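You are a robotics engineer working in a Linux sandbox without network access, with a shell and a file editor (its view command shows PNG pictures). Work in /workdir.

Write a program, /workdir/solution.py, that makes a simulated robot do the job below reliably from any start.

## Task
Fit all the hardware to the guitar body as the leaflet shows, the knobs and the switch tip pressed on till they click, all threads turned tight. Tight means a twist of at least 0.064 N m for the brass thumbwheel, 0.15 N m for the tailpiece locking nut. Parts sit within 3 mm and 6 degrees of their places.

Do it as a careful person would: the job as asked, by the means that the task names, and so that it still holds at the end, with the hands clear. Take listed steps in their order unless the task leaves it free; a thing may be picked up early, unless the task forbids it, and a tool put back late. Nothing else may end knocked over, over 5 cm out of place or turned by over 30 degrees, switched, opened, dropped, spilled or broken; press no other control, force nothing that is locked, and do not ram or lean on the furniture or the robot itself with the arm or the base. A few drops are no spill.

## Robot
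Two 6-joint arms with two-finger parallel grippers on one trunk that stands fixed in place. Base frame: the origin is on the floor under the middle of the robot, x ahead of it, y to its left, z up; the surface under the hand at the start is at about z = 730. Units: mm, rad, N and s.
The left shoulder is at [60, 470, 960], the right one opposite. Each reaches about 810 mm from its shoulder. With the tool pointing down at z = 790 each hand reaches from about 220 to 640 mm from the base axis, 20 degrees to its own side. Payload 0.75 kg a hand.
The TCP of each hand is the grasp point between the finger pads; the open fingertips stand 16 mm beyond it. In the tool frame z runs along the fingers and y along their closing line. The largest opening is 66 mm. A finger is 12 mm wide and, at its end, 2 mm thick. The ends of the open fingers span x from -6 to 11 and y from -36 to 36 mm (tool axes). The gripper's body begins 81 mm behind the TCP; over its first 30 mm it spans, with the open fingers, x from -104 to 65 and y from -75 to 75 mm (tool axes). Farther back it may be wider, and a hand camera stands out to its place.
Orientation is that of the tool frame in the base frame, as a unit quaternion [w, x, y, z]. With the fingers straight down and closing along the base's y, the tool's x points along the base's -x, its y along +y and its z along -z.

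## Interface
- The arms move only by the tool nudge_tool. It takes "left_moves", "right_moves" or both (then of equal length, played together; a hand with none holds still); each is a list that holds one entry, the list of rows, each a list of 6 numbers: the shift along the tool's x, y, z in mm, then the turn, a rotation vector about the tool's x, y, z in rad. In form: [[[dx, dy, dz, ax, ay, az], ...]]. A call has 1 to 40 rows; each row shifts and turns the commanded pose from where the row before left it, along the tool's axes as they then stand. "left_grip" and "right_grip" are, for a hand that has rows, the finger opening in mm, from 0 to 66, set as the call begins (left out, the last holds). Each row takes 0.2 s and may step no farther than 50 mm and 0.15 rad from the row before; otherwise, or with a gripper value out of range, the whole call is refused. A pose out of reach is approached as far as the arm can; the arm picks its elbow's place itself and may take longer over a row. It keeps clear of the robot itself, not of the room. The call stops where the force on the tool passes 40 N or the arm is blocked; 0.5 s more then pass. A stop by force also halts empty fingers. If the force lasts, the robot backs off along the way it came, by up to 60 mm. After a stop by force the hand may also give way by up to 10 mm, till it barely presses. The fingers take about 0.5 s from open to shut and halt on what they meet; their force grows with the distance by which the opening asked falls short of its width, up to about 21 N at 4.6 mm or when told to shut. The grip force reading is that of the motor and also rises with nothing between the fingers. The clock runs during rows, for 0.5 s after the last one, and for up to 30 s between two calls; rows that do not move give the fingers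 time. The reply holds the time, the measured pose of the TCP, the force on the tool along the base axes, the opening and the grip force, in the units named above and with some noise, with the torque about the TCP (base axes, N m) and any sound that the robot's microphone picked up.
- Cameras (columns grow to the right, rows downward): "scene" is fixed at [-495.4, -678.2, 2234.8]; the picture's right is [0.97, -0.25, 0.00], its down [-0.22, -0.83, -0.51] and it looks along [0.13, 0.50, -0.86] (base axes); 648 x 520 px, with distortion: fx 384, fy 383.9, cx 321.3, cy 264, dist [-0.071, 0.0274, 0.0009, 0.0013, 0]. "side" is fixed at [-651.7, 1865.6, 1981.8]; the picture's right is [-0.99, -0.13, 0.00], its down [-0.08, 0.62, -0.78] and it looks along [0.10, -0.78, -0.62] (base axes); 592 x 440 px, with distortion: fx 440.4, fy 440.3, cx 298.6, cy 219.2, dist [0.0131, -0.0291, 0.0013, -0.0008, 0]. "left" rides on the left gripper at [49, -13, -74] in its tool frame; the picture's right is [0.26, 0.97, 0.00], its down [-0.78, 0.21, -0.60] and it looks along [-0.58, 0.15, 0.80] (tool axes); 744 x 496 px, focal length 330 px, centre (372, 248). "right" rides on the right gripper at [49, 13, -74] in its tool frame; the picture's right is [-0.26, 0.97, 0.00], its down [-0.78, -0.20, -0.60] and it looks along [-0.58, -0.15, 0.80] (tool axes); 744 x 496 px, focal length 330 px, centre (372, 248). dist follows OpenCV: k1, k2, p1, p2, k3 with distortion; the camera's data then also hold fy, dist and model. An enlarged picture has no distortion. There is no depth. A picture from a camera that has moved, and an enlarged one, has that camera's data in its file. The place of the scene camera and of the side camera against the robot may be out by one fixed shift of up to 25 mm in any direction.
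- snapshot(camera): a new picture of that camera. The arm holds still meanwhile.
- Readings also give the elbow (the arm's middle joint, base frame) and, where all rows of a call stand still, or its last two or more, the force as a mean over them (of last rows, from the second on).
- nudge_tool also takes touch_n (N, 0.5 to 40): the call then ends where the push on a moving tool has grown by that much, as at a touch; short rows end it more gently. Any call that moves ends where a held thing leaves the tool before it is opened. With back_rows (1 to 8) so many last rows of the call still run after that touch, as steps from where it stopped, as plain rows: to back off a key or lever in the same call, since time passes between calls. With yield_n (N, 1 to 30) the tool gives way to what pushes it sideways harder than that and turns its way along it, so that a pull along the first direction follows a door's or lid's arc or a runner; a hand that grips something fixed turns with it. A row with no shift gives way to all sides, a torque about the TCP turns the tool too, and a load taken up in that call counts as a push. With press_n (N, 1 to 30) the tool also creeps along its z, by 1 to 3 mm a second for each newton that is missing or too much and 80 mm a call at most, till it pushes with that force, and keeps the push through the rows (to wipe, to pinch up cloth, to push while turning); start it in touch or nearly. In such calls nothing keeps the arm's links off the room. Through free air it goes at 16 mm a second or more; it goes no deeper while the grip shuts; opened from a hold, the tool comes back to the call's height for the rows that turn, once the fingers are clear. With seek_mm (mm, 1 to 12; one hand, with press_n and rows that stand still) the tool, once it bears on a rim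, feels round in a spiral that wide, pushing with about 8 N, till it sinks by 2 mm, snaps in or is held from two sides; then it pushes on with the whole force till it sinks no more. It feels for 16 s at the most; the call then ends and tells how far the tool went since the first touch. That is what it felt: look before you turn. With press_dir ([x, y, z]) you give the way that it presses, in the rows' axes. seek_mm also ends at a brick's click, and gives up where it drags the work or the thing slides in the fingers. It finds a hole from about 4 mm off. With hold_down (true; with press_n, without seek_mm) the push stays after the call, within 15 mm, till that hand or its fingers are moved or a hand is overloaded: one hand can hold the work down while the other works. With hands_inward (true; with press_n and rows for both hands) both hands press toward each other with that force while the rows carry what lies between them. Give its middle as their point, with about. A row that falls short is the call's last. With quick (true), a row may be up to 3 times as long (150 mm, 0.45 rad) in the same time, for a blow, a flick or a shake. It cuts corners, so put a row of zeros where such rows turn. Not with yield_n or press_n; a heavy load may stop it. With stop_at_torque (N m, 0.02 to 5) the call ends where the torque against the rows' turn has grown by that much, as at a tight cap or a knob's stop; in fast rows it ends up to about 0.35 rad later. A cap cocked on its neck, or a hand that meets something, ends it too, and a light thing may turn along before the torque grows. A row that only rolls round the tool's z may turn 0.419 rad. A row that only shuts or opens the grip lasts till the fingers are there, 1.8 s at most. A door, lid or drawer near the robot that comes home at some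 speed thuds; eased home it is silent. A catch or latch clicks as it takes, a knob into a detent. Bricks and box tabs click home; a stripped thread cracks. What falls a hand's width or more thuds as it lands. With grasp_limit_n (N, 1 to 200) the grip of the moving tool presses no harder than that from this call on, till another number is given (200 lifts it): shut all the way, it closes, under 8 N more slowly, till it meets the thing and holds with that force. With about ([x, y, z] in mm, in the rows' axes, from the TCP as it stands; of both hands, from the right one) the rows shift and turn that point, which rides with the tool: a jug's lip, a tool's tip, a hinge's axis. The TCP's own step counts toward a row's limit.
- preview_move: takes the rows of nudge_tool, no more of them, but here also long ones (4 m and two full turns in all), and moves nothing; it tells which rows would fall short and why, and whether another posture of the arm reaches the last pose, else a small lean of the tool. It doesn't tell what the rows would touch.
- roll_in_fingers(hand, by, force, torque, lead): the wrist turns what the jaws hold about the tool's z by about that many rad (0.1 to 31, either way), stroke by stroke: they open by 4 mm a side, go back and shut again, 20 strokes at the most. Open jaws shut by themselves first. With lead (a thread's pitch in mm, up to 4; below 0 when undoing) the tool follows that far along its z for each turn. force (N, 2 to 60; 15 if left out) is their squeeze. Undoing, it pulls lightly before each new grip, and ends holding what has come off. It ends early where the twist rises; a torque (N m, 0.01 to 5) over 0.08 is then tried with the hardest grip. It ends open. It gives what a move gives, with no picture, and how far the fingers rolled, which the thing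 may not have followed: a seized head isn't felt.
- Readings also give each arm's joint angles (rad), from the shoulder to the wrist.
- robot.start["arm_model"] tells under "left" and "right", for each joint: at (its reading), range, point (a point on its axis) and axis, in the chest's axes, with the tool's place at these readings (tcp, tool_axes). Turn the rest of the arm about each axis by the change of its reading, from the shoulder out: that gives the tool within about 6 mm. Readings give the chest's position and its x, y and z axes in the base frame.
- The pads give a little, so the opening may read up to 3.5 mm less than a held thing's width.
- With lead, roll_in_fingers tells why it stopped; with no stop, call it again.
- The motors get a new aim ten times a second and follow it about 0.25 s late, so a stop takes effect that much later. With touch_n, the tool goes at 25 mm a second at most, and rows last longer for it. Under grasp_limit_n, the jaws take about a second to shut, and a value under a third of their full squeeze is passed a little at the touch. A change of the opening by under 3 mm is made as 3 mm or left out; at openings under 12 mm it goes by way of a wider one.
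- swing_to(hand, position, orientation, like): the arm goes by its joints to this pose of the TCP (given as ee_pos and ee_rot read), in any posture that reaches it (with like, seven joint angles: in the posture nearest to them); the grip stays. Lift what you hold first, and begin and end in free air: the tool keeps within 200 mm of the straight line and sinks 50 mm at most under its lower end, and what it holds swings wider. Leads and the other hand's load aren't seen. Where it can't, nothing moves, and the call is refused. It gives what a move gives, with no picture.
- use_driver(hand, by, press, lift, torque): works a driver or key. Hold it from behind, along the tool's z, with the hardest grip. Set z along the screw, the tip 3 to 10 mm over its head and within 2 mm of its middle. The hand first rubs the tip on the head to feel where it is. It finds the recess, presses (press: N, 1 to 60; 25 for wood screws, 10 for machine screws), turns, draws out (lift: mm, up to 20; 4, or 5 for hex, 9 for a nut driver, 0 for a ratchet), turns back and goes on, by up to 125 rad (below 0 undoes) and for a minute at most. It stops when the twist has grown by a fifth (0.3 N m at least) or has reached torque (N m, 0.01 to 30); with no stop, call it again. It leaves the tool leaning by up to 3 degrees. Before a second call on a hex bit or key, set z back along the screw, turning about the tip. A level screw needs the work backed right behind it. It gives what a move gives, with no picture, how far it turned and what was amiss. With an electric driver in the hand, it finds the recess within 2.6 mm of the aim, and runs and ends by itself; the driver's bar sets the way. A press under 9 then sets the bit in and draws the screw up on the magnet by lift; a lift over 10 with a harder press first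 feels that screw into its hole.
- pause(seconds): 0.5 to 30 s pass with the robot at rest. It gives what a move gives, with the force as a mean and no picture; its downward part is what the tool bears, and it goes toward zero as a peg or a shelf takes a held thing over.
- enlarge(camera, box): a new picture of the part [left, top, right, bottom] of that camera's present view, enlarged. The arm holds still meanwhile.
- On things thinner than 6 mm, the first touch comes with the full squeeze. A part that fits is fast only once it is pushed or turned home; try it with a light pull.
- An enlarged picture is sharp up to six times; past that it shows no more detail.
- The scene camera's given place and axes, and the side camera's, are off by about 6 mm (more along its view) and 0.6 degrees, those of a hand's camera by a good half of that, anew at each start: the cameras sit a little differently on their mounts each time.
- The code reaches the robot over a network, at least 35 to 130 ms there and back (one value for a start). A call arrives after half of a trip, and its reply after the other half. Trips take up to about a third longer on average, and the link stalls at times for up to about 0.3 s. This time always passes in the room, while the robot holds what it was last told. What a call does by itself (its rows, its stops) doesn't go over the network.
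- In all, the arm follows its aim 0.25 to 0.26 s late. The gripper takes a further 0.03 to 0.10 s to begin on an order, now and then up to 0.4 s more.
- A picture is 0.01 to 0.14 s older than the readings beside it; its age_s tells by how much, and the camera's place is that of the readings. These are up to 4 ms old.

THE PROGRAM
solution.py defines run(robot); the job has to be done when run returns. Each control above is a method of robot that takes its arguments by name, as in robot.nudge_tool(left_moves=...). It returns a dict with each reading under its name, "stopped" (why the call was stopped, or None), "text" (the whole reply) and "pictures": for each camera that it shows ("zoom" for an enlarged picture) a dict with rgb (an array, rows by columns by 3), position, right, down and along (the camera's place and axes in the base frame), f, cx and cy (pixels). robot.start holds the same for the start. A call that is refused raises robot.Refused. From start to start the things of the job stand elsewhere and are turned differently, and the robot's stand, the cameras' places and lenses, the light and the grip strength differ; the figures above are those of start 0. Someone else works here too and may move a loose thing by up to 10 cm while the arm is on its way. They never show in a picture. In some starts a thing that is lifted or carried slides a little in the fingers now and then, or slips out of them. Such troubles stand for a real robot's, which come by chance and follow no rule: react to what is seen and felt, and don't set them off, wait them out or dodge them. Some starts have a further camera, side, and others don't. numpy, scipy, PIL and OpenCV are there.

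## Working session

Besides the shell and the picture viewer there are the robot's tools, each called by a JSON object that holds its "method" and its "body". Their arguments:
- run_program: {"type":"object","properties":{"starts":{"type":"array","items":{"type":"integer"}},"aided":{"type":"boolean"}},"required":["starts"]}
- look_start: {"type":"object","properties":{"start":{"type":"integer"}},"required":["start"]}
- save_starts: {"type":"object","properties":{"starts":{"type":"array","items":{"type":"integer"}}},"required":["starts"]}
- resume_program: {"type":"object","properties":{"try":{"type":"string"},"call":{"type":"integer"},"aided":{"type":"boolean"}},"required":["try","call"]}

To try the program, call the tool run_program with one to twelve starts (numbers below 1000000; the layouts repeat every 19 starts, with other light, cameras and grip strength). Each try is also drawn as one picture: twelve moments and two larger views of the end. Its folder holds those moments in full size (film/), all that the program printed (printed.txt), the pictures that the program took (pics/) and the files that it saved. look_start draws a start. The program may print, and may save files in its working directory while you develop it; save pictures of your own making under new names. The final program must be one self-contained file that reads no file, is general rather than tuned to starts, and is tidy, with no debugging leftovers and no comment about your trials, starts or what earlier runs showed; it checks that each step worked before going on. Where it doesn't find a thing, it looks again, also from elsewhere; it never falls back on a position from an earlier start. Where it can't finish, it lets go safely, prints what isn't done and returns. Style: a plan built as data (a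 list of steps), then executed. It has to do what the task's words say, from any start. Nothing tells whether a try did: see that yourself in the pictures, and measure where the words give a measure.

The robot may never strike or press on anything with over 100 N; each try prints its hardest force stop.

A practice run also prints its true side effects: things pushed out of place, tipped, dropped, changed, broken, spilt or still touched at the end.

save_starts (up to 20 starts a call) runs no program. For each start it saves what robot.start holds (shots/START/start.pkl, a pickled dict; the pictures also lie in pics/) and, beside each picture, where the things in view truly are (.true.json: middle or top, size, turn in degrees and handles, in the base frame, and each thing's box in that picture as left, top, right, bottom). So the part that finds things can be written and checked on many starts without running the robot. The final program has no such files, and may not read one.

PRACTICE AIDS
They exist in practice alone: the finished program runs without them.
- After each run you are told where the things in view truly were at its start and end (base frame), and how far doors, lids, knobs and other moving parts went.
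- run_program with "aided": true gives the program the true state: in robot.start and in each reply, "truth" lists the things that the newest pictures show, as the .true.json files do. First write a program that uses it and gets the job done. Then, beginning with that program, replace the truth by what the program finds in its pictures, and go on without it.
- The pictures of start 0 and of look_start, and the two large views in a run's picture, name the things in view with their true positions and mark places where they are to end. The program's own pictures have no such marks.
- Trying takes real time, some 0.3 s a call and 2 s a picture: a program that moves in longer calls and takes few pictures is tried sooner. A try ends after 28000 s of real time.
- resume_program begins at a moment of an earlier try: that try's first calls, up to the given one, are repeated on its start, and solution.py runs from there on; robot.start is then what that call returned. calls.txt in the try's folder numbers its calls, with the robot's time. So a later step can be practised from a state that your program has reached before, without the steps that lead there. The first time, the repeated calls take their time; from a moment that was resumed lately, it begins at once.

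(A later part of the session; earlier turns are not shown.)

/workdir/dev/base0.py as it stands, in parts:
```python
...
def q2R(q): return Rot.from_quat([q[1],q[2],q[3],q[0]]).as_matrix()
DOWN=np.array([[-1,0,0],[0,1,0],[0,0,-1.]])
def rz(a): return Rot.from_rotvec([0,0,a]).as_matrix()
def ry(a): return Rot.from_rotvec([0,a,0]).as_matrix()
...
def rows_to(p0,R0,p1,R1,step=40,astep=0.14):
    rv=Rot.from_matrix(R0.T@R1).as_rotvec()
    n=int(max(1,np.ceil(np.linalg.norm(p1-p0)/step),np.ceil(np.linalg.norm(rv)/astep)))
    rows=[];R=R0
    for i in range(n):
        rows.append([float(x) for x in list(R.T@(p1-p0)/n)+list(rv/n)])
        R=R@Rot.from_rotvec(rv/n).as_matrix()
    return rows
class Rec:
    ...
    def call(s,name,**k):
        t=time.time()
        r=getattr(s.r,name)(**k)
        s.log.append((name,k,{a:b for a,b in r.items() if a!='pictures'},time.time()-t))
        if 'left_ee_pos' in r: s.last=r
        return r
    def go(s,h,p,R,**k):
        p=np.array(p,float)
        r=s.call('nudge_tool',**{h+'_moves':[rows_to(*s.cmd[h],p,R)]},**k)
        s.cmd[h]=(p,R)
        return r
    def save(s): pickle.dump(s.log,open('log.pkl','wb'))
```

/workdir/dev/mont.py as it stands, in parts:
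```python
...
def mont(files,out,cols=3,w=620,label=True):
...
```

{"method": "run_program", "body": {"starts": [11,15]}}

```text
start 11: the program ran to its end; ended at 94 s after 159 calls; force stops 0; side effects: none; picture: runs/007_start11/film.png
truly, at the start (base frame, mm): maple pickup shim middle [371.0, -271.0, 743.0], turned -177.0 degrees; nickel pickup middle [440.0, -258.0, 749.0], turned -90.0 degrees; pickup surround middle [550.0, -258.0, 750.0], turned -90.0 degrees; maple pickup shim middle [328.0, -366.0, 743.0], turned 129.0 degrees; nickel pickup middle [454.0, -358.0, 749.0], turned -76.0 degrees; pickup surround middle [550.0, -334.0, 750.0], turned -90.0 degrees; six-saddle bridge middle [532.0, 290.0, 752.0], turned 0.0 degrees; tailpiece bar middle [578.0, 290.0, 754.0], turned 0.0 degrees; brass thumbwheel middle [482.0, 340.0, 749.0], turned 90.0 degrees; tailpiece locking nut middle [439.0, 349.0, 745.0], turned -61.0 degrees; brass thumbwheel middle [482.0, 288.0, 749.0], turned 90.0 degrees; tailpiece locking nut middle [430.0, 276.0, 745.0], turned 90.0 degrees; white volume knob middle [350.0, 232.0, 746.0], turned -168.0 degrees; white volume knob middle [315.0, 342.0, 746.0], turned 180.0 degrees; black tone knob middle [269.0, 97.0, 742.0], turned -173.0 degrees; black tone knob middle [406.0, 235.0, 746.0], turned -92.0 degrees
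truly, at the end (base frame, mm): maple pickup shim middle [371.0, -271.0, 743.0], turned -177.0 degrees; nickel pickup middle [440.0, -258.0, 749.0], turned -90.0 degrees; pickup surround middle [550.0, -258.0, 750.0], turned -90.0 degrees; maple pickup shim middle [328.0, -366.0, 743.0], turned 129.0 degrees; nickel pickup middle [454.0, -358.0, 749.0], turned -76.0 degrees; pickup surround middle [550.0, -334.0, 750.0], turned -90.0 degrees; six-saddle bridge middle [532.0, 290.0, 752.0], turned 0.0 degrees; tailpiece bar middle [578.0, 290.0, 754.0], turned 0.0 degrees; white volume knob middle [350.0, 232.0, 746.0], turned -168.0 degrees; white volume knob middle [315.0, 342.0, 746.0], turned 180.0 degrees; black tone knob middle [269.0, 97.0, 742.0], turned -173.0 degrees; black tone knob middle [406.0, 235.0, 746.0], turned -92.0 degrees; sunburst guitar body middle [449.0, 0.0, 771.0], turned -90.0 degrees; teal job board middle [444.0, 0.0, 740.0], turned -90.0 degrees; leaflet middle [758.0, -37.0, 863.0], turned -89.0 degrees

start 15: the program ran to its end; ended at 105 s after 159 calls; force stops 0; side effects: none; picture: runs/007_start15/film.png
truly, at the start (base frame, mm): maple pickup shim middle [353.0, -241.0, 743.0], turned 75.0 degrees; nickel pickup middle [440.0, -258.0, 749.0], turned -90.0 degrees; pickup surround middle [550.0, -258.0, 750.0], turned -90.0 degrees; maple pickup shim middle [347.0, -378.0, 742.0], turned -158.0 degrees; nickel pickup middle [440.0, -334.0, 749.0], turned -90.0 degrees; pickup surround middle [550.0, -334.0, 750.0], turned -90.0 degrees; six-saddle bridge middle [532.0, 290.0, 752.0], turned 0.0 degrees; tailpiece bar middle [578.0, 290.0, 754.0], turned 0.0 degrees; brass thumbwheel middle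 [482.0, 340.0, 749.0], turned 90.0 degrees; tailpiece locking nut middle [430.0, 328.0, 745.0], turned 90.0 degrees; brass thumbwheel middle [482.0, 288.0, 749.0], turned 90.0 degrees; tailpiece locking nut middle [430.0, 276.0, 745.0], turned 90.0 degrees; white volume knob middle [344.0, 315.0, 746.0], turned 155.0 degrees; white volume knob middle [393.0, 390.0, 737.0], turned 74.0 degrees; black tone knob middle [400.0, 230.0, 746.0], turned 33.0 degrees; black tone knob middle [338.0, 390.0, 737.0], turned 170.0 degrees
truly, at the end (base frame, mm): maple pickup shim middle [353.0, -241.0, 743.0], turned 75.0 degrees; nickel pickup middle [440.0, -258.0, 749.0], turned -90.0 degrees; pickup surround middle [550.0, -258.0, 750.0], turned -90.0 degrees; maple pickup shim middle [347.0, -378.0, 742.0], turned -158.0 degrees; nickel pickup middle [440.0, -334.0, 749.0], turned -90.0 degrees; pickup surround middle [550.0, -334.0, 750.0], turned -90.0 degrees; six-saddle bridge middle [532.0, 290.0, 752.0], turned 0.0 degrees; tailpiece bar middle [578.0, 290.0, 754.0], turned 0.0 degrees; white volume knob middle [344.0, 315.0, 746.0], turned 155.0 degrees; white volume knob middle [393.0, 390.0, 737.0], turned 74.0 degrees; black tone knob middle [400.0, 230.0, 746.0], turned 33.0 degrees; black tone knob middle [338.0, 390.0, 737.0], turned 170.0 degrees; sunburst guitar body middle [449.0, 0.0, 771.0], turned -90.0 degrees; teal job board middle [444.0, 0.0, 740.0], turned -90.0 degrees; leaflet middle [797.0, -125.0, 863.0], turned -80.0 degrees
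```

```bash
cd /workdir; ls runs
```

```text
002_start1
003_start0
004_start0
005_start0
006_start6
007_start11
007_start15
```

```bash
cd /workdir; cat > dev/load.py <<'EOF'
import pickle,glob,json,cv2,numpy as np
def load(run):
    """pictures of a dev run, in call order: dict(file, hand, R (cam->base, cols right,down,along), p, f,cx,cy, rd (last readings), zoom)"""
    d=glob.glob(f'/workdir/runs/{run}*')[0]
    L=pickle.load(open(d+'/log.pkl','rb'))
    fs=[f for f in sorted(glob.glob(d+'/pics/*.png')) if not f.split('/')[-1].startswith('000')]
    out=[];k=0;rd=None;g=-1
    for e in L:
        if 'left_ee_pos' in e[2]: rd=e[2]
        if e[0] in('snapshot','enlarge'):
            f=fs[k];k+=1;c=json.load(open(f[:-3]+'json'))
            if e[0]=='snapshot': g+=1
            out.append(dict(file=f,hand=e[1]['camera'],R=np.array([c['right'],c['down'],c['along']]).T,p=np.array(c['position']),f=c['f'],cx=c['cx'],cy=c['cy'],rd=rd,zoom=e[0]=='enlarge',g=g))
    return out,L
def img(v): return cv2.imread(v['file'])[:,:,::-1].copy()
EOF
python3 - <<'EOF'
import sys;sys.path.insert(0,'/workdir/dev')
from load import *;from mont import *
V,L=load('007_start11')
S=[v for v in V if not v['zoom']]
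mont([v['file'] for v in S[:9]+S[14:23]+[S[9],S[13]]],'/workdir/pics/m.png',4,470)
for v in S[:9]+S[14:23]: print(v['g'],v['file'][-13:],v['rd'][v['hand']+'_ee_pos'],v['rd']['stopped'])
print([ (i,e[2]['stopped']) for i,e in enumerate(L) if e[2].get('stopped')])
EOF
```

```text
0 /003_left.png [560.1, 123.5, 996.6] None
1 /009_left.png [523.4, 63.2, 939.4] None
2 /014_left.png [505.7, 327.8, 956.5] None
3 /019_left.png [419.8, 120.2, 898.5] None
4 /025_left.png [384.6, 131.0, 872.8] None
5 /030_left.png [448.1, 51.1, 960.4] None
6 /036_left.png [451.4, 197.9, 893.8] None
7 /041_left.png [588.0, 298.0, 880.3] None
8 /046_left.png [333.9, 302.7, 896.6] None
14 074_right.png [535.3, -92.0, 1001.5] None
15 079_right.png [492.1, -32.4, 940.9] None
16 085_right.png [492.8, -330.2, 955.2] None
17 090_right.png [365.9, -115.9, 907.4] None
18 096_right.png [417.6, -32.8, 966.0] None
19 101_right.png [416.4, -230.9, 899.5] None
20 107_right.png [531.1, -161.4, 890.9] None
21 112_right.png [584.8, -331.0, 865.3] None
22 117_right.png [352.5, -332.8, 907.1] None
[]
```

View /workdir/pics/m.png

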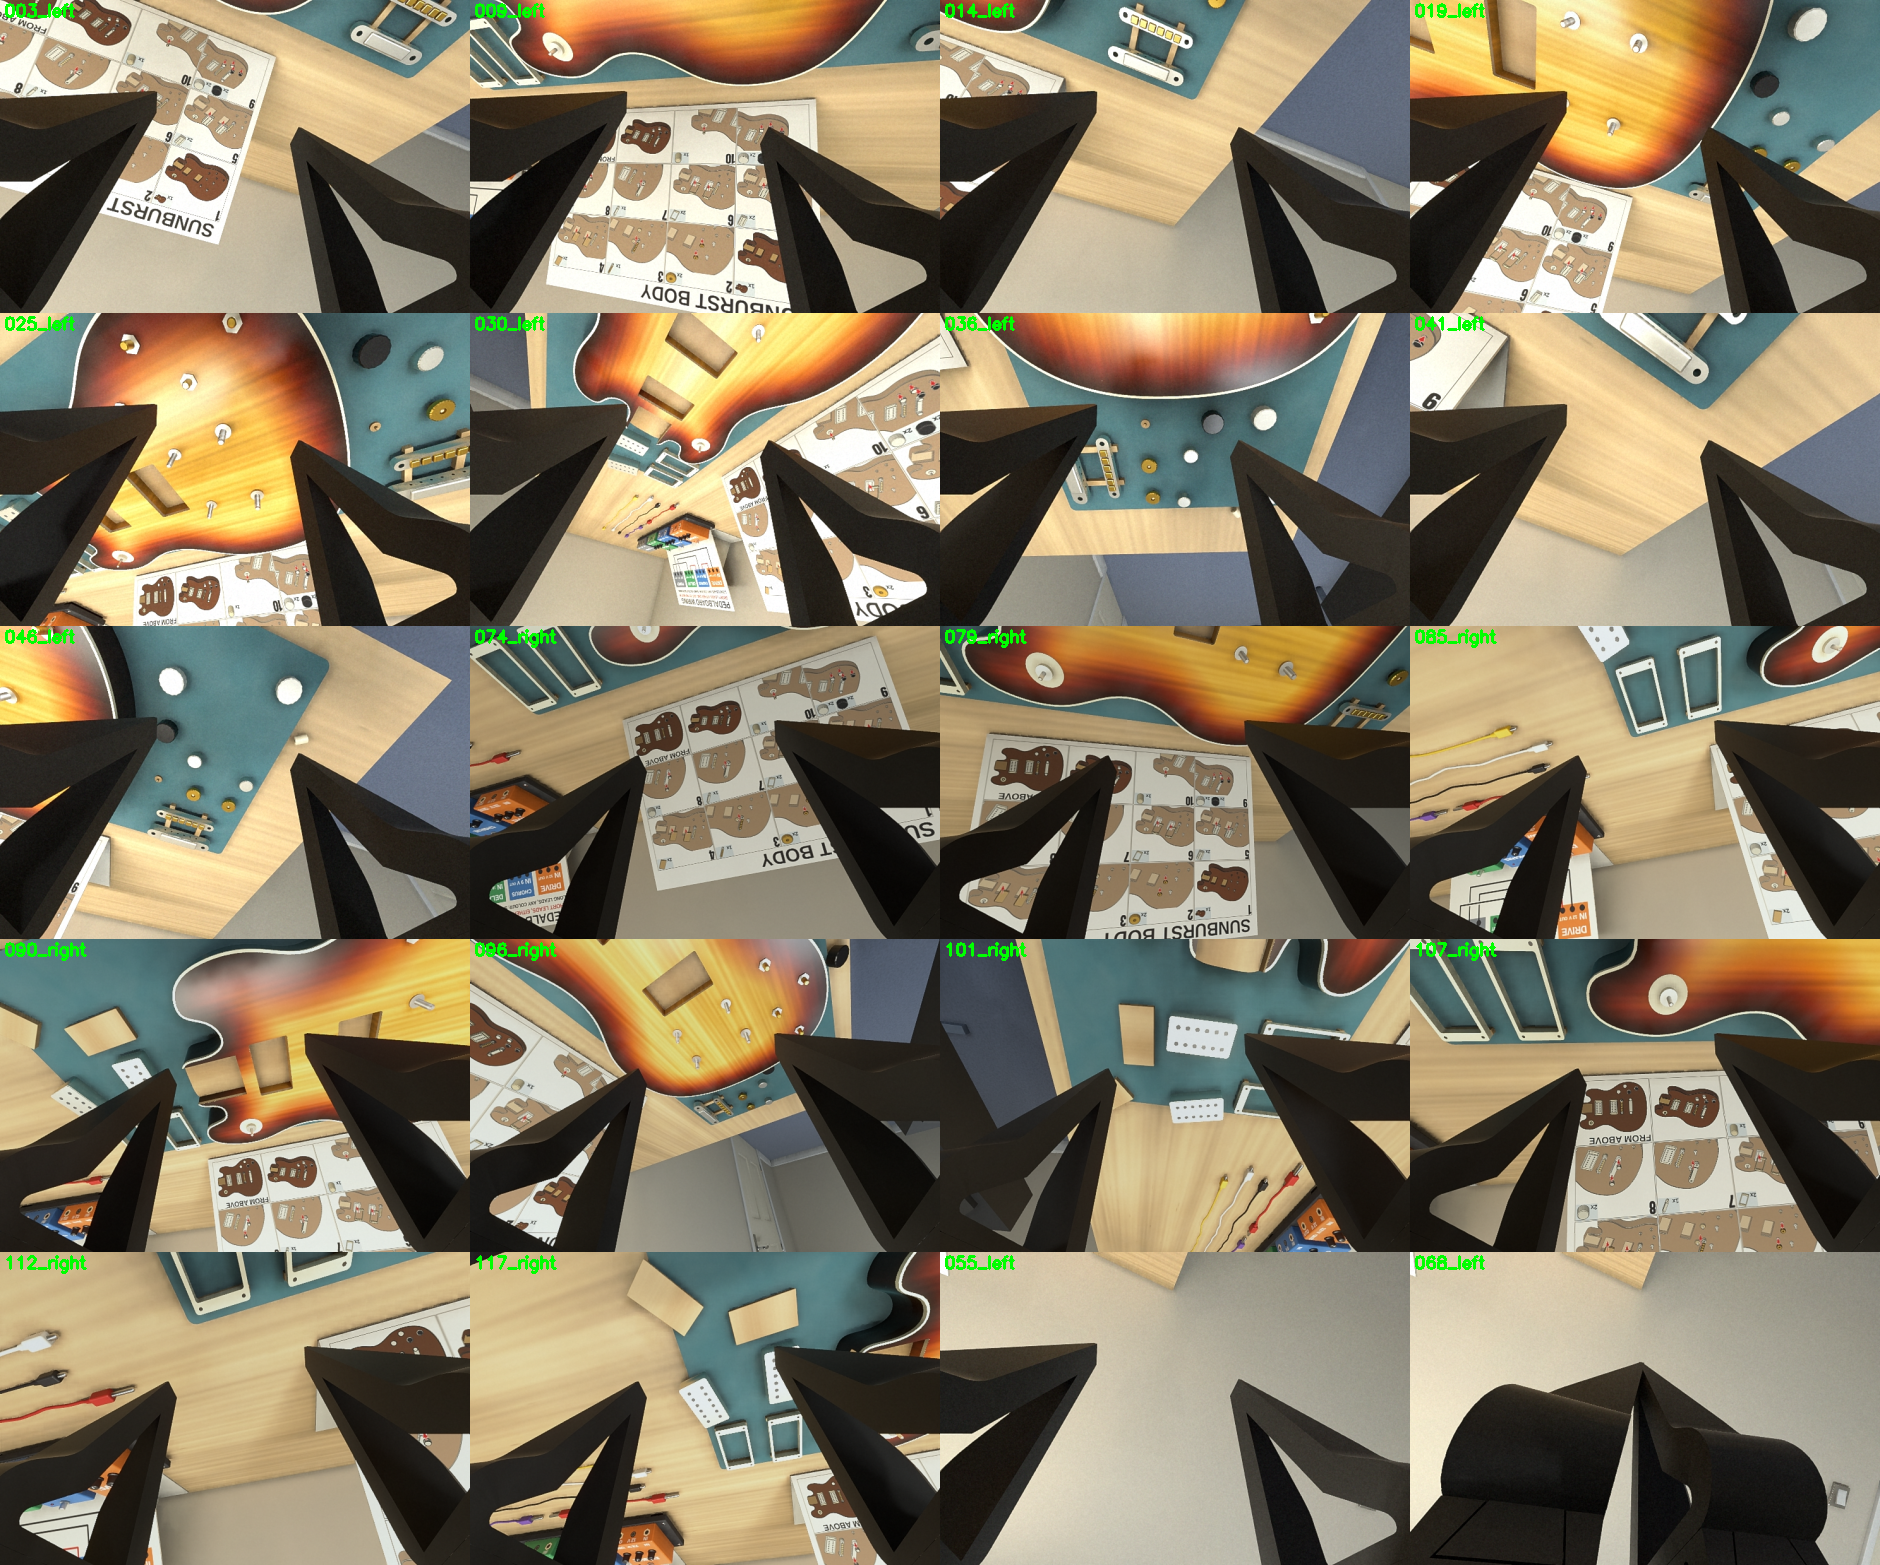

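```bash
cd /workdir; python3 - <<'EOF'
import sys;sys.path.insert(0,'/workdir/dev')
from load import *;from base0 import *
np.set_printoptions(precision=1,suppress=True,linewidth=200)
for run in ('007_start11','007_start15'):
  V,L=load(run)
  cmd={h:[np.array(L[0][2][h+'_ee_pos']),q2R(L[0][2][h+'_ee_rot'])] for h in('left','right')}
  print(run,cmd['left'][0],cmd['right'][0])
  for i,e in enumerate(L):
    if e[0]!='nudge_tool': continue
    h='left' if 'left_moves' in e[1] else 'right'
    for r in e[1][h+'_moves'][0]:
        cmd[h][0]=cmd[h][0]+cmd[h][1]@r[:3];cmd[h][1]=cmd[h][1]@Rot.from_rotvec(r[3:]).as_matrix()
    if h=='right' and i<112 or i<8:
      print(i,h,e[2]['t'],cmd[h][0],np.array(e[2][h+'_ee_pos'])-cmd[h][0],np.degrees(Rot.from_matrix(q2R(e[2][h+'_ee_rot'])@cmd[h][1].T).as_rotvec()),e[2]['right_ee_pos'],[l for l in e[2]['text'].split('\n') if not l.startswith(('left','right','chest','t:'))])
EOF
```

```text
007_start11 [ 422.9  305.  1035.9] [ 347.2  -57.1 1021.3]
1 right 2.0 [ 330. -330. 1000.] [ 0.2 -1.2 -2.8] [ 0.3  0.1 -0.2] [330.2, -331.2, 997.2] []
2 left 3.8 [ 560.  120. 1000.] [ 0.1  3.5 -3.4] [ 0.7  0.9 -0.1] [329.0, -331.7, 996.9] []
7 left 5.4 [520.  60. 940.] [ 3.4  3.2 -0.6] [0.8 0.2 0.7] [328.9, -331.8, 996.8] []
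66 right 41.5 [ 560.  -60. 1000.] [-24.7 -32.    1.5] [ 1.1  2.4 -0.4] [535.3, -92.0, 1001.5] []
71 right 43.3 [520.   0. 940.] [-27.9 -32.4   0.9] [ 0.3  2.5 -0.6] [492.1, -32.4, 940.9] []
76 right 45.8 [ 520. -300.  960.] [-27.2 -30.2  -4.8] [ 0.8  3.2 -0.3] [492.8, -330.2, 955.2] []
81 right 48.0 [400. -80. 900.] [-34.1 -35.9   7.4] [0.2 2.3 0.2] [365.9, -115.9, 907.4] []
86 right 50.9 [450.   0. 960.] [-32.4 -32.8   6. ] [-0.   2.3 -0.4] [417.6, -32.8, 966.0] []
91 right 55.5 [ 450. -200.  900.] [-33.6 -30.9  -0.5] [0.2 3.2 0.7] [416.4, -230.9, 899.5] []
96 right 58.6 [ 570. -130.  890.] [-38.9 -31.4   0.9] [ 0.2  2.9 -0.1] [531.1, -161.4, 890.9] []
101 right 60.5 [ 620. -300.  880.] [-35.2 -31.  -14.7] [ 0.6  3.6 -0.1] [584.8, -331.0, 865.3] []
106 right 62.7 [ 380. -300.  900.] [-27.5 -32.8   7.1] [0.7 2.5 0.3] [352.5, -332.8, 907.1] []
111 right 64.8 [ 450. -480. 1000.] [-32.8 -31.2  -1.3] [ 1.5  2.7 -0.1] [417.2, -511.2, 998.7] []
007_start15 [ 411.7  328.3 1070. ] [ 345.6  -66.9 1027.7]
1 right 2.0 [ 330. -330. 1000.] [0.3 2.3 1.3] [ 0.3  0.2 -0.1] [330.3, -327.7, 1001.3] []
2 left 4.1 [ 560.  120. 1000.] [ 0.4  1.5 -2.6] [ 0.5  0.7 -0.1] [329.6, -328.2, 1000.8] []
7 left 6.2 [520.  60. 940.] [ 4.8  1.8 -2.6] [ 0.6 -0.   0.8] [329.4, -328.3, 1000.7] []
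66 right 46.9 [ 560.  -60. 1000.] [-26.8 -34.1  -2.2] [ 0.3  3.4 -0.5] [533.2, -94.1, 997.8] []
71 right 48.9 [520.  -0. 940.] [-27.9 -34.   -5.7] [-0.3  2.8 -0.6] [492.1, -34.0, 934.3] []
76 right 51.7 [ 520. -300.  960.] [-31.2 -32.5  -6.5] [ 0.8  3.  -0.1] [488.8, -332.5, 953.5] []
81 right 54.3 [400. -80. 900.] [-34.3 -33.3   7.7] [0.1 2.2 0.1] [365.7, -113.3, 907.7] []
86 right 57.7 [450.   0. 960.] [-33.4 -33.    4.8] [-0.3  2.3 -0.4] [416.6, -33.0, 964.8] []
91 right 62.5 [ 450. -200.  900.] [-32.2 -29.7   0.2] [0.2 2.7 0.8] [417.8, -229.7, 900.2] []
96 right 65.9 [ 570. -130.  890.] [-37.2 -30.5  -0.2] [ 0.3  3.  -0. ] [532.8, -160.5, 889.8] []
101 right 68.2 [ 620. -300.  880.] [-34.  -30.8 -13.1] [0.7 3.5 0.1] [586.0, -330.8, 866.9] []
106 right 70.8 [ 380. -300.  900.] [-27.4 -31.2   7.1] [ 0.5  2.4 -0.1] [352.6, -331.2, 907.1] []
111 right 73.2 [ 450. -480. 1000.] [-31.8 -30.9  -1.1] [ 1.4  2.6 -0.2] [418.2, -510.9, 998.9] []
```

```bash
cd /workdir; cat > dev/kin0.py <<'EOF'
import numpy as np
from scipy.spatial.transform import Rotation as Rot
J6=[0,1,3,4,5,6]
def rv2R(v): return Rot.from_rotvec(v).as_matrix()
def R2rv(R): return Rot.from_matrix(R).as_rotvec()
class Kin:
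    def __init__(s,m,chest):
        s.q0=np.array(m['at'])[J6];s.pt=np.array(m['point'])[J6]+chest;s.ax=np.array(m['axis'])[J6]
        s.ax/=np.linalg.norm(s.ax,axis=1)[:,None]
        s.p0=np.array(m['tcp'])+chest;s.R0=Rot.from_matrix(np.array(m['tool_axes']).T).as_matrix()
    def fk(s,q):
        R=np.eye(3);t=np.zeros(3);A=[];P=[]
        for j in range(6):
            A.append(R@s.ax[j]);P.append(R@s.pt[j]+t)
            Q=rv2R(s.ax[j]*(q[j]-s.q0[j]));t=t+R@(s.pt[j]-Q@s.pt[j]);R=R@Q
        p=R@s.p0+t;A=np.array(A);P=np.array(P)
        return p,R@s.R0,np.vstack([np.cross(A,p-P).T,A.T]),P
    def ik(s,p,R,q):
        q=np.array(q,float)
        for i in range(30):
            p1,R1,J,_=s.fk(q);e=np.r_[p-p1,R2rv(R@R1.T)]
            d=np.linalg.solve(J,e);q+=d*min(1,0.3/(abs(d).max()+1e-9))
            if abs(d).max()<1e-7:break
        return q
EOF
python3 - <<'EOF'
import sys;sys.path.insert(0,'/workdir/dev')
from load import *;from base0 import *;from kin0 import *
import matplotlib; matplotlib.use('Agg'); import matplotlib.pyplot as plt
np.set_printoptions(precision=3,suppress=True,linewidth=200)
V,L=load('006')
s=L[0][2];K=Kin(s['arm_model']['right'],np.array([0,0,960.]))
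E=[]
for e in L:
    if 'right_ee_pos' in e[2]:
        p,R,J,P=K.fk(np.array(e[2]['right_joint angles'])[J6]);E.append(np.r_[p-e[2]['right_ee_pos'],P[2]-e[2]['right_elbow']])
print(np.mean(E,0),np.std(E,0))
cmd=[np.array(s['right_ee_pos']),q2R(s['right_ee_rot'])]
D=[]
for i,e in enumerate(L):
    if e[0]!='nudge_tool' or 'right_moves' not in e[1]: continue
    for r in e[1]['right_moves'][0]:
        cmd[0]=cmd[0]+cmd[1]@r[:3];cmd[1]=cmd[1]@rv2R(r[3:])
    q=np.array(e[2]['right_joint angles'])[J6];p,R,J,P=K.fk(q)
    qc=K.ik(cmd[0],cmd[1],q)
    tau=J.T@np.r_[np.array(e[2]['right_contact_force'])/1000,e[2]['right_wrist_torque']]
    D.append(np.r_[q,qc,tau])
D=np.array(D)
f,a=plt.subplots(2,6,figsize=(18,6))
for j in range(6):
    a[0,j].plot(D[:,6+j]-D[:,j],D[:,12+j],'.');a[0,j].grid()
    a[1,j].plot(D[-124:,6+j]-D[-124,6+j],D[-124:,j]-D[-124,6+j],'.-');a[1,j].grid()
    print(j,np.polyfit(D[:,6+j]-D[:,j],D[:,12+j],1))
plt.tight_layout();plt.savefig('/workdir/pics/a.png',dpi=90)
EOF
```

```text
Traceback (most recent call last):
  File "<stdin>", line 3, in <module>
ModuleNotFoundError: No module named 'matplotlib'
```

```bash
cd /workdir; cat > dev/plot.py <<'EOF'
import cv2,numpy as np
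COL=[(200,0,0),(0,0,220),(0,150,0),(0,140,220),(160,0,160),(100,100,0)]
def panel(series,w=300,h=250,title='',line=True):
    im=np.full((h,w,3),255,np.uint8)
    X=np.concatenate([np.ravel(s[0]) for s in series]);Y=np.concatenate([np.ravel(s[1]) for s in series])
    x0,x1,y0,y1=np.nanmin(X),np.nanmax(X)+1e-9,np.nanmin(Y),np.nanmax(Y)+1e-9
    f=lambda x,y:(int(10+(x-x0)/(x1-x0)*(w-20)),int(h-20-(y-y0)/(y1-y0)*(h-40)))
    if x0<0<x1: cv2.line(im,f(0,y0),f(0,y1),(200,200,200))
    if y0<0<y1: cv2.line(im,f(x0,0),f(x1,0),(200,200,200))
    for k,(x,y) in enumerate(series):
        P=[f(a,b) for a,b in zip(x,y) if np.isfinite(a+b)]
        for p in P: cv2.circle(im,p,2,COL[k%6],-1)
        if line: cv2.polylines(im,[np.array(P)],False,COL[k%6])
    cv2.putText(im,f'{title} y {y0:.3g}..{y1:.3g}',(4,13),0,0.42,(0,0,0));cv2.putText(im,f'x {x0:.3g}..{x1:.3g}',(4,h-4),0,0.42,(0,0,0))
    cv2.rectangle(im,(0,0),(w-1,h-1),(0,0,0));return im
def grid(P,cols,out='/workdir/pics/a.png'):
    while len(P)%cols: P.append(P[0]*0+255)
    cv2.imwrite(out,np.vstack([np.hstack(P[i:i+cols]) for i in range(0,len(P),cols)]))
EOF
python3 - <<'EOF'
import sys;sys.path.insert(0,'/workdir/dev')
from load import *;from base0 import *;from kin0 import *;from plot import *
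np.set_printoptions(precision=3,suppress=True,linewidth=200)
V,L=load('006')
s=L[0][2];K=Kin(s['arm_model']['right'],np.array([0,0,960.]))
E=[]
for e in L:
    if 'right_ee_pos' in e[2]:
        p,R,J,P=K.fk(np.array(e[2]['right_joint angles'])[J6]);E.append(np.r_[p-e[2]['right_ee_pos'],P[2]-e[2]['right_elbow']])
print(np.mean(E,0),np.std(E,0))
cmd=[np.array(s['right_ee_pos']),q2R(s['right_ee_rot'])]
D=[]
for i,e in enumerate(L):
    if e[0]!='nudge_tool' or 'right_moves' not in e[1]: continue
    for r in e[1]['right_moves'][0]:
        cmd[0]=cmd[0]+cmd[1]@r[:3];cmd[1]=cmd[1]@rv2R(r[3:])
    q=np.array(e[2]['right_joint angles'])[J6];p,R,J,P=K.fk(q)
    qc=K.ik(cmd[0],cmd[1],q)
    tau=J.T@np.r_[np.array(e[2]['right_contact_force'])/1000,e[2]['right_wrist_torque']]
    D.append(np.r_[q,qc,tau])
D=np.array(D)
A=[];B=[]
for j in range(6):
    A.append(panel([(D[:,6+j]-D[:,j],D[:,12+j])],line=False,title=f'tau{j}'))
    B.append(panel([(D[-124:,6+j]-D[-124,6+j],D[-124:,j]-D[-124,6+j])],title=f'q{j}'))
    print(j,np.polyfit(D[:,6+j]-D[:,j],D[:,12+j],1))
grid(A+B,6)
EOF
```

```text
[-0.047  0.002 -0.081 -0.061 -0.027 -0.096] [0.296 0.252 0.382 0.371 0.292 0.327]
0 [-44.266   0.072]
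1 [44.767  0.492]
2 [-282.478    2.323]
3 [-2.956 -0.049]
4 [124.13    0.795]
5 [-17.149   0.012]
```

View /workdir/pics/a.png

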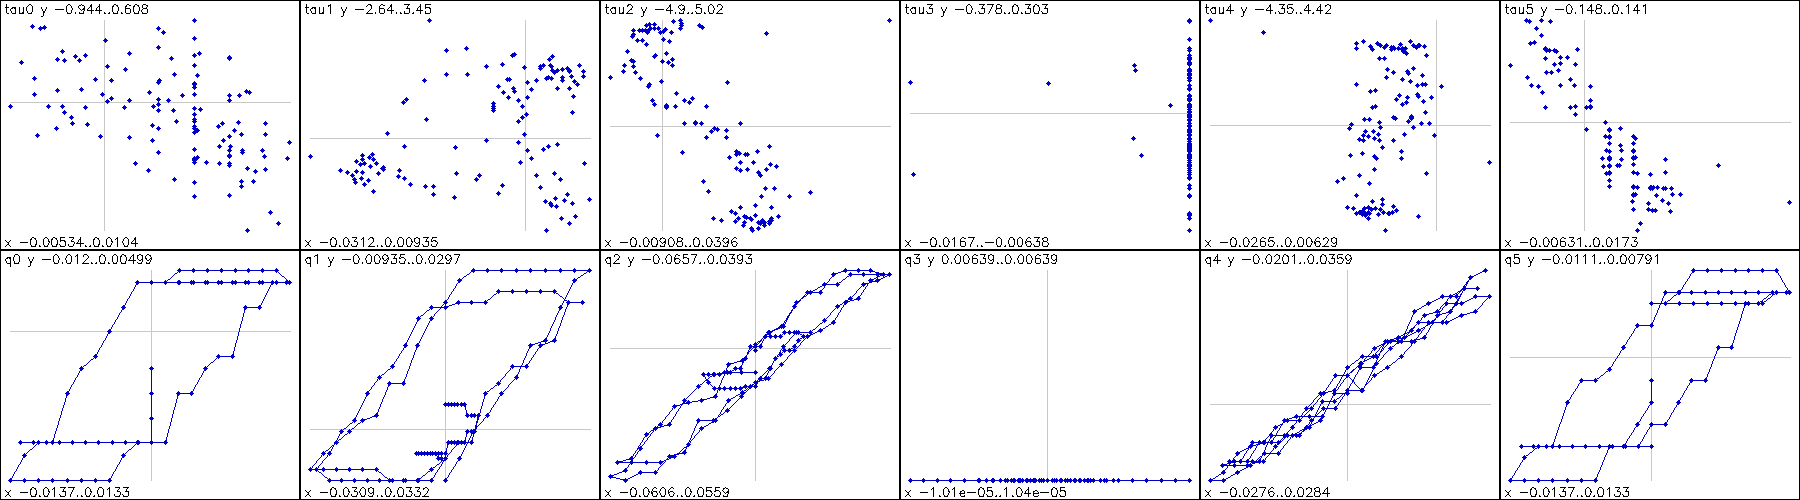

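```bash
cd /workdir; cat dev/base0.py dev/kin0.py > solution.py; cat >> solution.py <<'EOF'
def run(robot):
    c=Rec(robot)
    c.go('right',[330,-330,1000],DOWN,right_grip=0)
    top=((0,0,372,248),(186,0,558,248),(372,0,744,248))
    def shots(h,boxes=top):
        c.call('snapshot',camera=h)
        for b in boxes: c.call('enlarge',camera=h,box=list(b))
    for h,sg,views in (('left',1,(([330,100,1080],-0.25,0),([300,120,930],-0.25,0.1),([430,100,930],-0.25,0),([300,300,950],-0.25,0.1),([470,300,900],-0.25,0),([440,200,960],-1.6,0),([370,150,870],-1.2,0),([420,90,930],1.3,0))),
                       ('right',-1,(([330,-40,1080],0.25,0),([290,-90,930],0.25,0.1),([430,-90,930],0.25,0),([300,-300,950],0.25,0.1),([480,-280,900],0.25,0),([440,-190,960],1.6,0),([500,-170,870],1.0,0),([420,-60,930],-1.3,0)))):
        for p,a,t in views:
            c.go(h,p,rz(a)@ry(t)@DOWN,**{h+'_grip':0}); shots(h)
        c.go(h,[330,sg*380,1000],DOWN)
    h='left';K=Kin(robot.start['arm_model'][h],np.array([0,0,960.]))
    c.go(h,[440,150,860],DOWN)
    q0=K.ik(*c.cmd[h],np.array(c.last[h+'_joint angles'])[J6]);q=q0.copy()
    def jgo(q1,n=1):
        nonlocal q
        rows=[]
        for k in range(1,n+1):
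            p,R,_,_=K.fk(q+(q1-q)*k/n);rows+=rows_to(*c.cmd[h],p,R);c.cmd[h]=(p,R)
        c.call('nudge_tool',left_moves=[rows]);c.log[-1][2]['qc']=q1.copy();q=q1.copy()
    rng=np.random.default_rng(1)
    amp=np.array([.012,.022,.018,.02,.02,.02])
    for k in list(range(1,16))+list(range(14,-16,-1))+list(range(-14,1)): jgo(q0+amp*k/15)
    for n in (1,3,8):
        for i in range(40): jgo(q0+amp*rng.uniform(-1.6,1.6,6),n)
    for i in range(5):
        r=c.call('pause',seconds=2);r=c.log[-1][2]['qc']=q.copy()
    c.save()
EOF
```

```text
(no output)
```

{"method": "run_program", "body": {"starts": [11,12]}}

```text
start 11: the program ran to its end; ended at 272 s after 269 calls; force stops 0; side effects: none; picture: runs/008_start11/film.png
truly, at the start (base frame, mm): maple pickup shim middle [371.0, -271.0, 743.0], turned -177.0 degrees; nickel pickup middle [440.0, -258.0, 749.0], turned -90.0 degrees; pickup surround middle [550.0, -258.0, 750.0], turned -90.0 degrees; maple pickup shim middle [328.0, -366.0, 743.0], turned 129.0 degrees; nickel pickup middle [454.0, -358.0, 749.0], turned -76.0 degrees; pickup surround middle [550.0, -334.0, 750.0], turned -90.0 degrees; six-saddle bridge middle [532.0, 290.0, 752.0], turned 0.0 degrees; tailpiece bar middle [578.0, 290.0, 754.0], turned 0.0 degrees; brass thumbwheel middle [482.0, 340.0, 749.0], turned 90.0 degrees; tailpiece locking nut middle [439.0, 349.0, 745.0], turned -61.0 degrees; brass thumbwheel middle [482.0, 288.0, 749.0], turned 90.0 degrees; tailpiece locking nut middle [430.0, 276.0, 745.0], turned 90.0 degrees; white volume knob middle [350.0, 232.0, 746.0], turned -168.0 degrees; white volume knob middle [315.0, 342.0, 746.0], turned 180.0 degrees; black tone knob middle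 [269.0, 97.0, 742.0], turned -173.0 degrees; black tone knob middle [406.0, 235.0, 746.0], turned -92.0 degrees
truly, at the end (base frame, mm): maple pickup shim middle [371.0, -271.0, 743.0], turned -177.0 degrees; nickel pickup middle [440.0, -258.0, 749.0], turned -90.0 degrees; pickup surround middle [550.0, -258.0, 750.0], turned -90.0 degrees; maple pickup shim middle [328.0, -366.0, 743.0], turned 129.0 degrees; nickel pickup middle [454.0, -358.0, 749.0], turned -76.0 degrees; pickup surround middle [550.0, -334.0, 750.0], turned -90.0 degrees; six-saddle bridge middle [532.0, 290.0, 752.0], turned 0.0 degrees; tailpiece bar middle [578.0, 290.0, 754.0], turned 0.0 degrees; tailpiece locking nut middle [439.0, 349.0, 745.0], turned -61.0 degrees; tailpiece locking nut middle [430.0, 276.0, 745.0], turned 90.0 degrees; white volume knob middle [350.0, 232.0, 746.0], turned -168.0 degrees; white volume knob middle [315.0, 342.0, 746.0], turned 180.0 degrees; black tone knob middle [269.0, 97.0, 742.0], turned -173.0 degrees; black tone knob middle [406.0, 235.0, 746.0], turned -92.0 degrees; sunburst guitar body middle [449.0, 0.0, 771.0], turned -90.0 degrees; teal job board middle [444.0, 0.0, 740.0], turned -90.0 degrees

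start 12: the program ran to its end; ended at 285 s after 269 calls; force stops 0; side effects: none; picture: runs/008_start12/film.png
truly, at the start (base frame, mm): maple pickup shim middle [327.0, -267.0, 743.0], turned -127.0 degrees; nickel pickup middle [440.0, -258.0, 749.0], turned -90.0 degrees; pickup surround middle [550.0, -258.0, 750.0], turned -90.0 degrees; maple pickup shim middle [296.0, -384.0, 740.0], turned -69.0 degrees; nickel pickup middle [435.0, -373.0, 748.0], turned -112.0 degrees; pickup surround middle [550.0, -334.0, 750.0], turned -90.0 degrees; six-saddle bridge middle [532.0, 290.0, 752.0], turned 0.0 degrees; tailpiece bar middle [578.0, 290.0, 754.0], turned 0.0 degrees; brass thumbwheel middle [482.0, 340.0, 749.0], turned 90.0 degrees; tailpiece locking nut middle [434.0, 352.0, 745.0], turned 27.0 degrees; brass thumbwheel middle [482.0, 288.0, 749.0], turned 90.0 degrees; tailpiece locking nut middle [432.0, 306.0, 745.0], turned 87.0 degrees; white volume knob middle [402.0, 256.0, 746.0], turned -58.0 degrees; white volume knob middle [269.0, 247.0, 742.0], turned 17.0 degrees; black tone knob middle [282.0, 320.0, 746.0], turned -136.0 degrees; black tone knob middle [334.0, 239.0, 746.0], turned 34.0 degrees
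truly, at the end (base frame, mm): maple pickup shim middle [327.0, -267.0, 743.0], turned -127.0 degrees; nickel pickup middle [440.0, -258.0, 749.0], turned -90.0 degrees; pickup surround middle [550.0, -258.0, 750.0], turned -90.0 degrees; maple pickup shim middle [296.0, -384.0, 740.0], turned -69.0 degrees; nickel pickup middle [435.0, -373.0, 748.0], turned -112.0 degrees; pickup surround middle [550.0, -334.0, 750.0], turned -90.0 degrees; six-saddle bridge middle [532.0, 290.0, 752.0], turned 0.0 degrees; tailpiece bar middle [578.0, 290.0, 754.0], turned 0.0 degrees; brass thumbwheel middle [482.0, 340.0, 749.0], turned 90.0 degrees; tailpiece locking nut middle [434.0, 352.0, 745.0], turned 27.0 degrees; brass thumbwheel middle [482.0, 288.0, 749.0], turned 90.0 degrees; tailpiece locking nut middle [432.0, 306.0, 745.0], turned 87.0 degrees; white volume knob middle [402.0, 256.0, 746.0], turned -58.0 degrees; white volume knob middle [269.0, 247.0, 742.0], turned 17.0 degrees; black tone knob middle [282.0, 320.0, 746.0], turned -136.0 degrees; black tone knob middle [334.0, 239.0, 746.0], turned 34.0 degrees
```

```bash
cd /workdir; cat > dev/dyn.py <<'EOF'
import sys;sys.path.insert(0,'/workdir/dev')
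from load import *;from base0 import *;from kin0 import *;from plot import *
np.set_printoptions(precision=4,suppress=True,linewidth=200)
def qest(K,r,h):
    qr=np.array(r[h+'_joint angles'])[J6];p,R,J,P=K.fk(qr)
    Je=np.zeros((3,6));Je[:,0]=np.cross(J[3:,0],P[2]-P[0]);Je[:,1]=np.cross(J[3:,1],P[2]-P[1])
    A=np.vstack([np.eye(6)/0.0004,J[:3]/0.08,Je/0.08,J[3:]/0.0008])
    b=np.r_[np.zeros(6),(r[h+'_ee_pos']-p)/0.08,(r[h+'_elbow']-P[2])/0.08,R2rv(q2R(r[h+'_ee_rot'])@R.T)/0.0008]
    return qr+np.linalg.lstsq(A,b,rcond=None)[0]
if __name__=='__main__':
  PP=[]
  for run in ('008_start11','008_start12'):
    V,L=load(run)
    K=Kin(L[0][2]['arm_model']['left'],np.array([0,0,960.]))
    D=np.array([np.r_[qest(K,e[2],'left'),e[2]['qc']] for e in L if 'qc' in e[2]])
    Q,C=D[:,:6],D[:,6:]
    PP+=[panel([(C[:60,j]-C[0,j],Q[:60,j]-C[0,j])],title=f'q{j}') for j in range(6)]
    PP+=[panel([((C[a:a+40,j]-Q[a-1:a+39,j]),(Q[a:a+40,j]-Q[a-1:a+39,j])) for a in(60,100,140)],line=False,title='dq vs pull') for j in range(6)]
    for a in (60,100,140):
        out=[]
        for j in range(6):
            dq=Q[a:a+40,j]-Q[a-1:a+39,j];e=C[a:a+40,j]-Q[a:a+40,j]
            out.append('%5.1f±%.1f %5.1f±%.1f'%tuple(1000*np.array([e[dq>.002].mean(),e[dq>.002].std(),e[dq<-.002].mean(),e[dq<-.002].std()])))
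        print(' | '.join(out))
    print((Q[-6:]-Q[-6])[[1,-1]]*1000)
  grid(PP,6)
EOF
python3 dev/dyn.py
```

```text
  5.2±2.1  -3.4±2.9 |   0.2±6.6 -21.9±3.8 |  13.3±5.7   1.0±4.7 |   8.3±2.1   4.6±2.2 |  -3.2±3.7  -9.3±3.2 |   2.6±4.3  -6.8±4.1
  5.4±1.8  -5.2±1.7 |  -3.7±9.4 -26.1±3.0 |  16.7±4.5   4.7±5.9 |   8.9±2.3   4.0±2.5 |  -4.8±3.6  -9.8±4.3 |   1.6±3.1  -6.7±3.7
  6.3±1.1  -5.3±2.5 |  -1.9±2.9 -26.4±3.0 |  13.7±4.4   5.4±5.9 |   9.1±1.9   4.9±2.4 |  -2.7±5.3  -4.8±4.5 |   2.0±2.4  -7.8±3.8
[[ 0.1033 -0.1994 -1.3996 -0.3459 -0.3998  3.6501]
 [ 1.0436 -2.2705 -2.3437 -1.1349 -2.3239  3.8881]]
  5.2±2.6  -5.4±2.3 |   1.4±4.0 -24.6±7.0 |  14.4±8.2   4.4±8.8 |  -1.2±2.5  -7.0±2.7 |  -4.5±6.3  -9.8±5.0 |   4.2±4.3  -4.5±3.3
  5.5±1.9  -6.5±2.5 |  -4.2±10.4 -27.4±3.0 |  15.1±4.1   6.4±3.8 |  -1.6±2.6  -6.8±1.7 |  -6.2±3.3  -9.6±4.2 |   4.6±2.8  -4.6±3.0
  5.2±1.3  -7.3±1.9 |  -5.1±4.7 -29.0±2.8 |  12.7±4.8   7.2±4.7 |  -2.3±2.0  -6.8±2.5 |  -3.5±4.0  -7.8±4.4 |   4.1±2.9  -6.2±3.0
[[-0.0694 -0.5256 -1.7351 -0.0137  0.7679 -0.0172]
 [-0.0622 -2.4661 -4.8238  0.066   0.8736  0.7627]]
```

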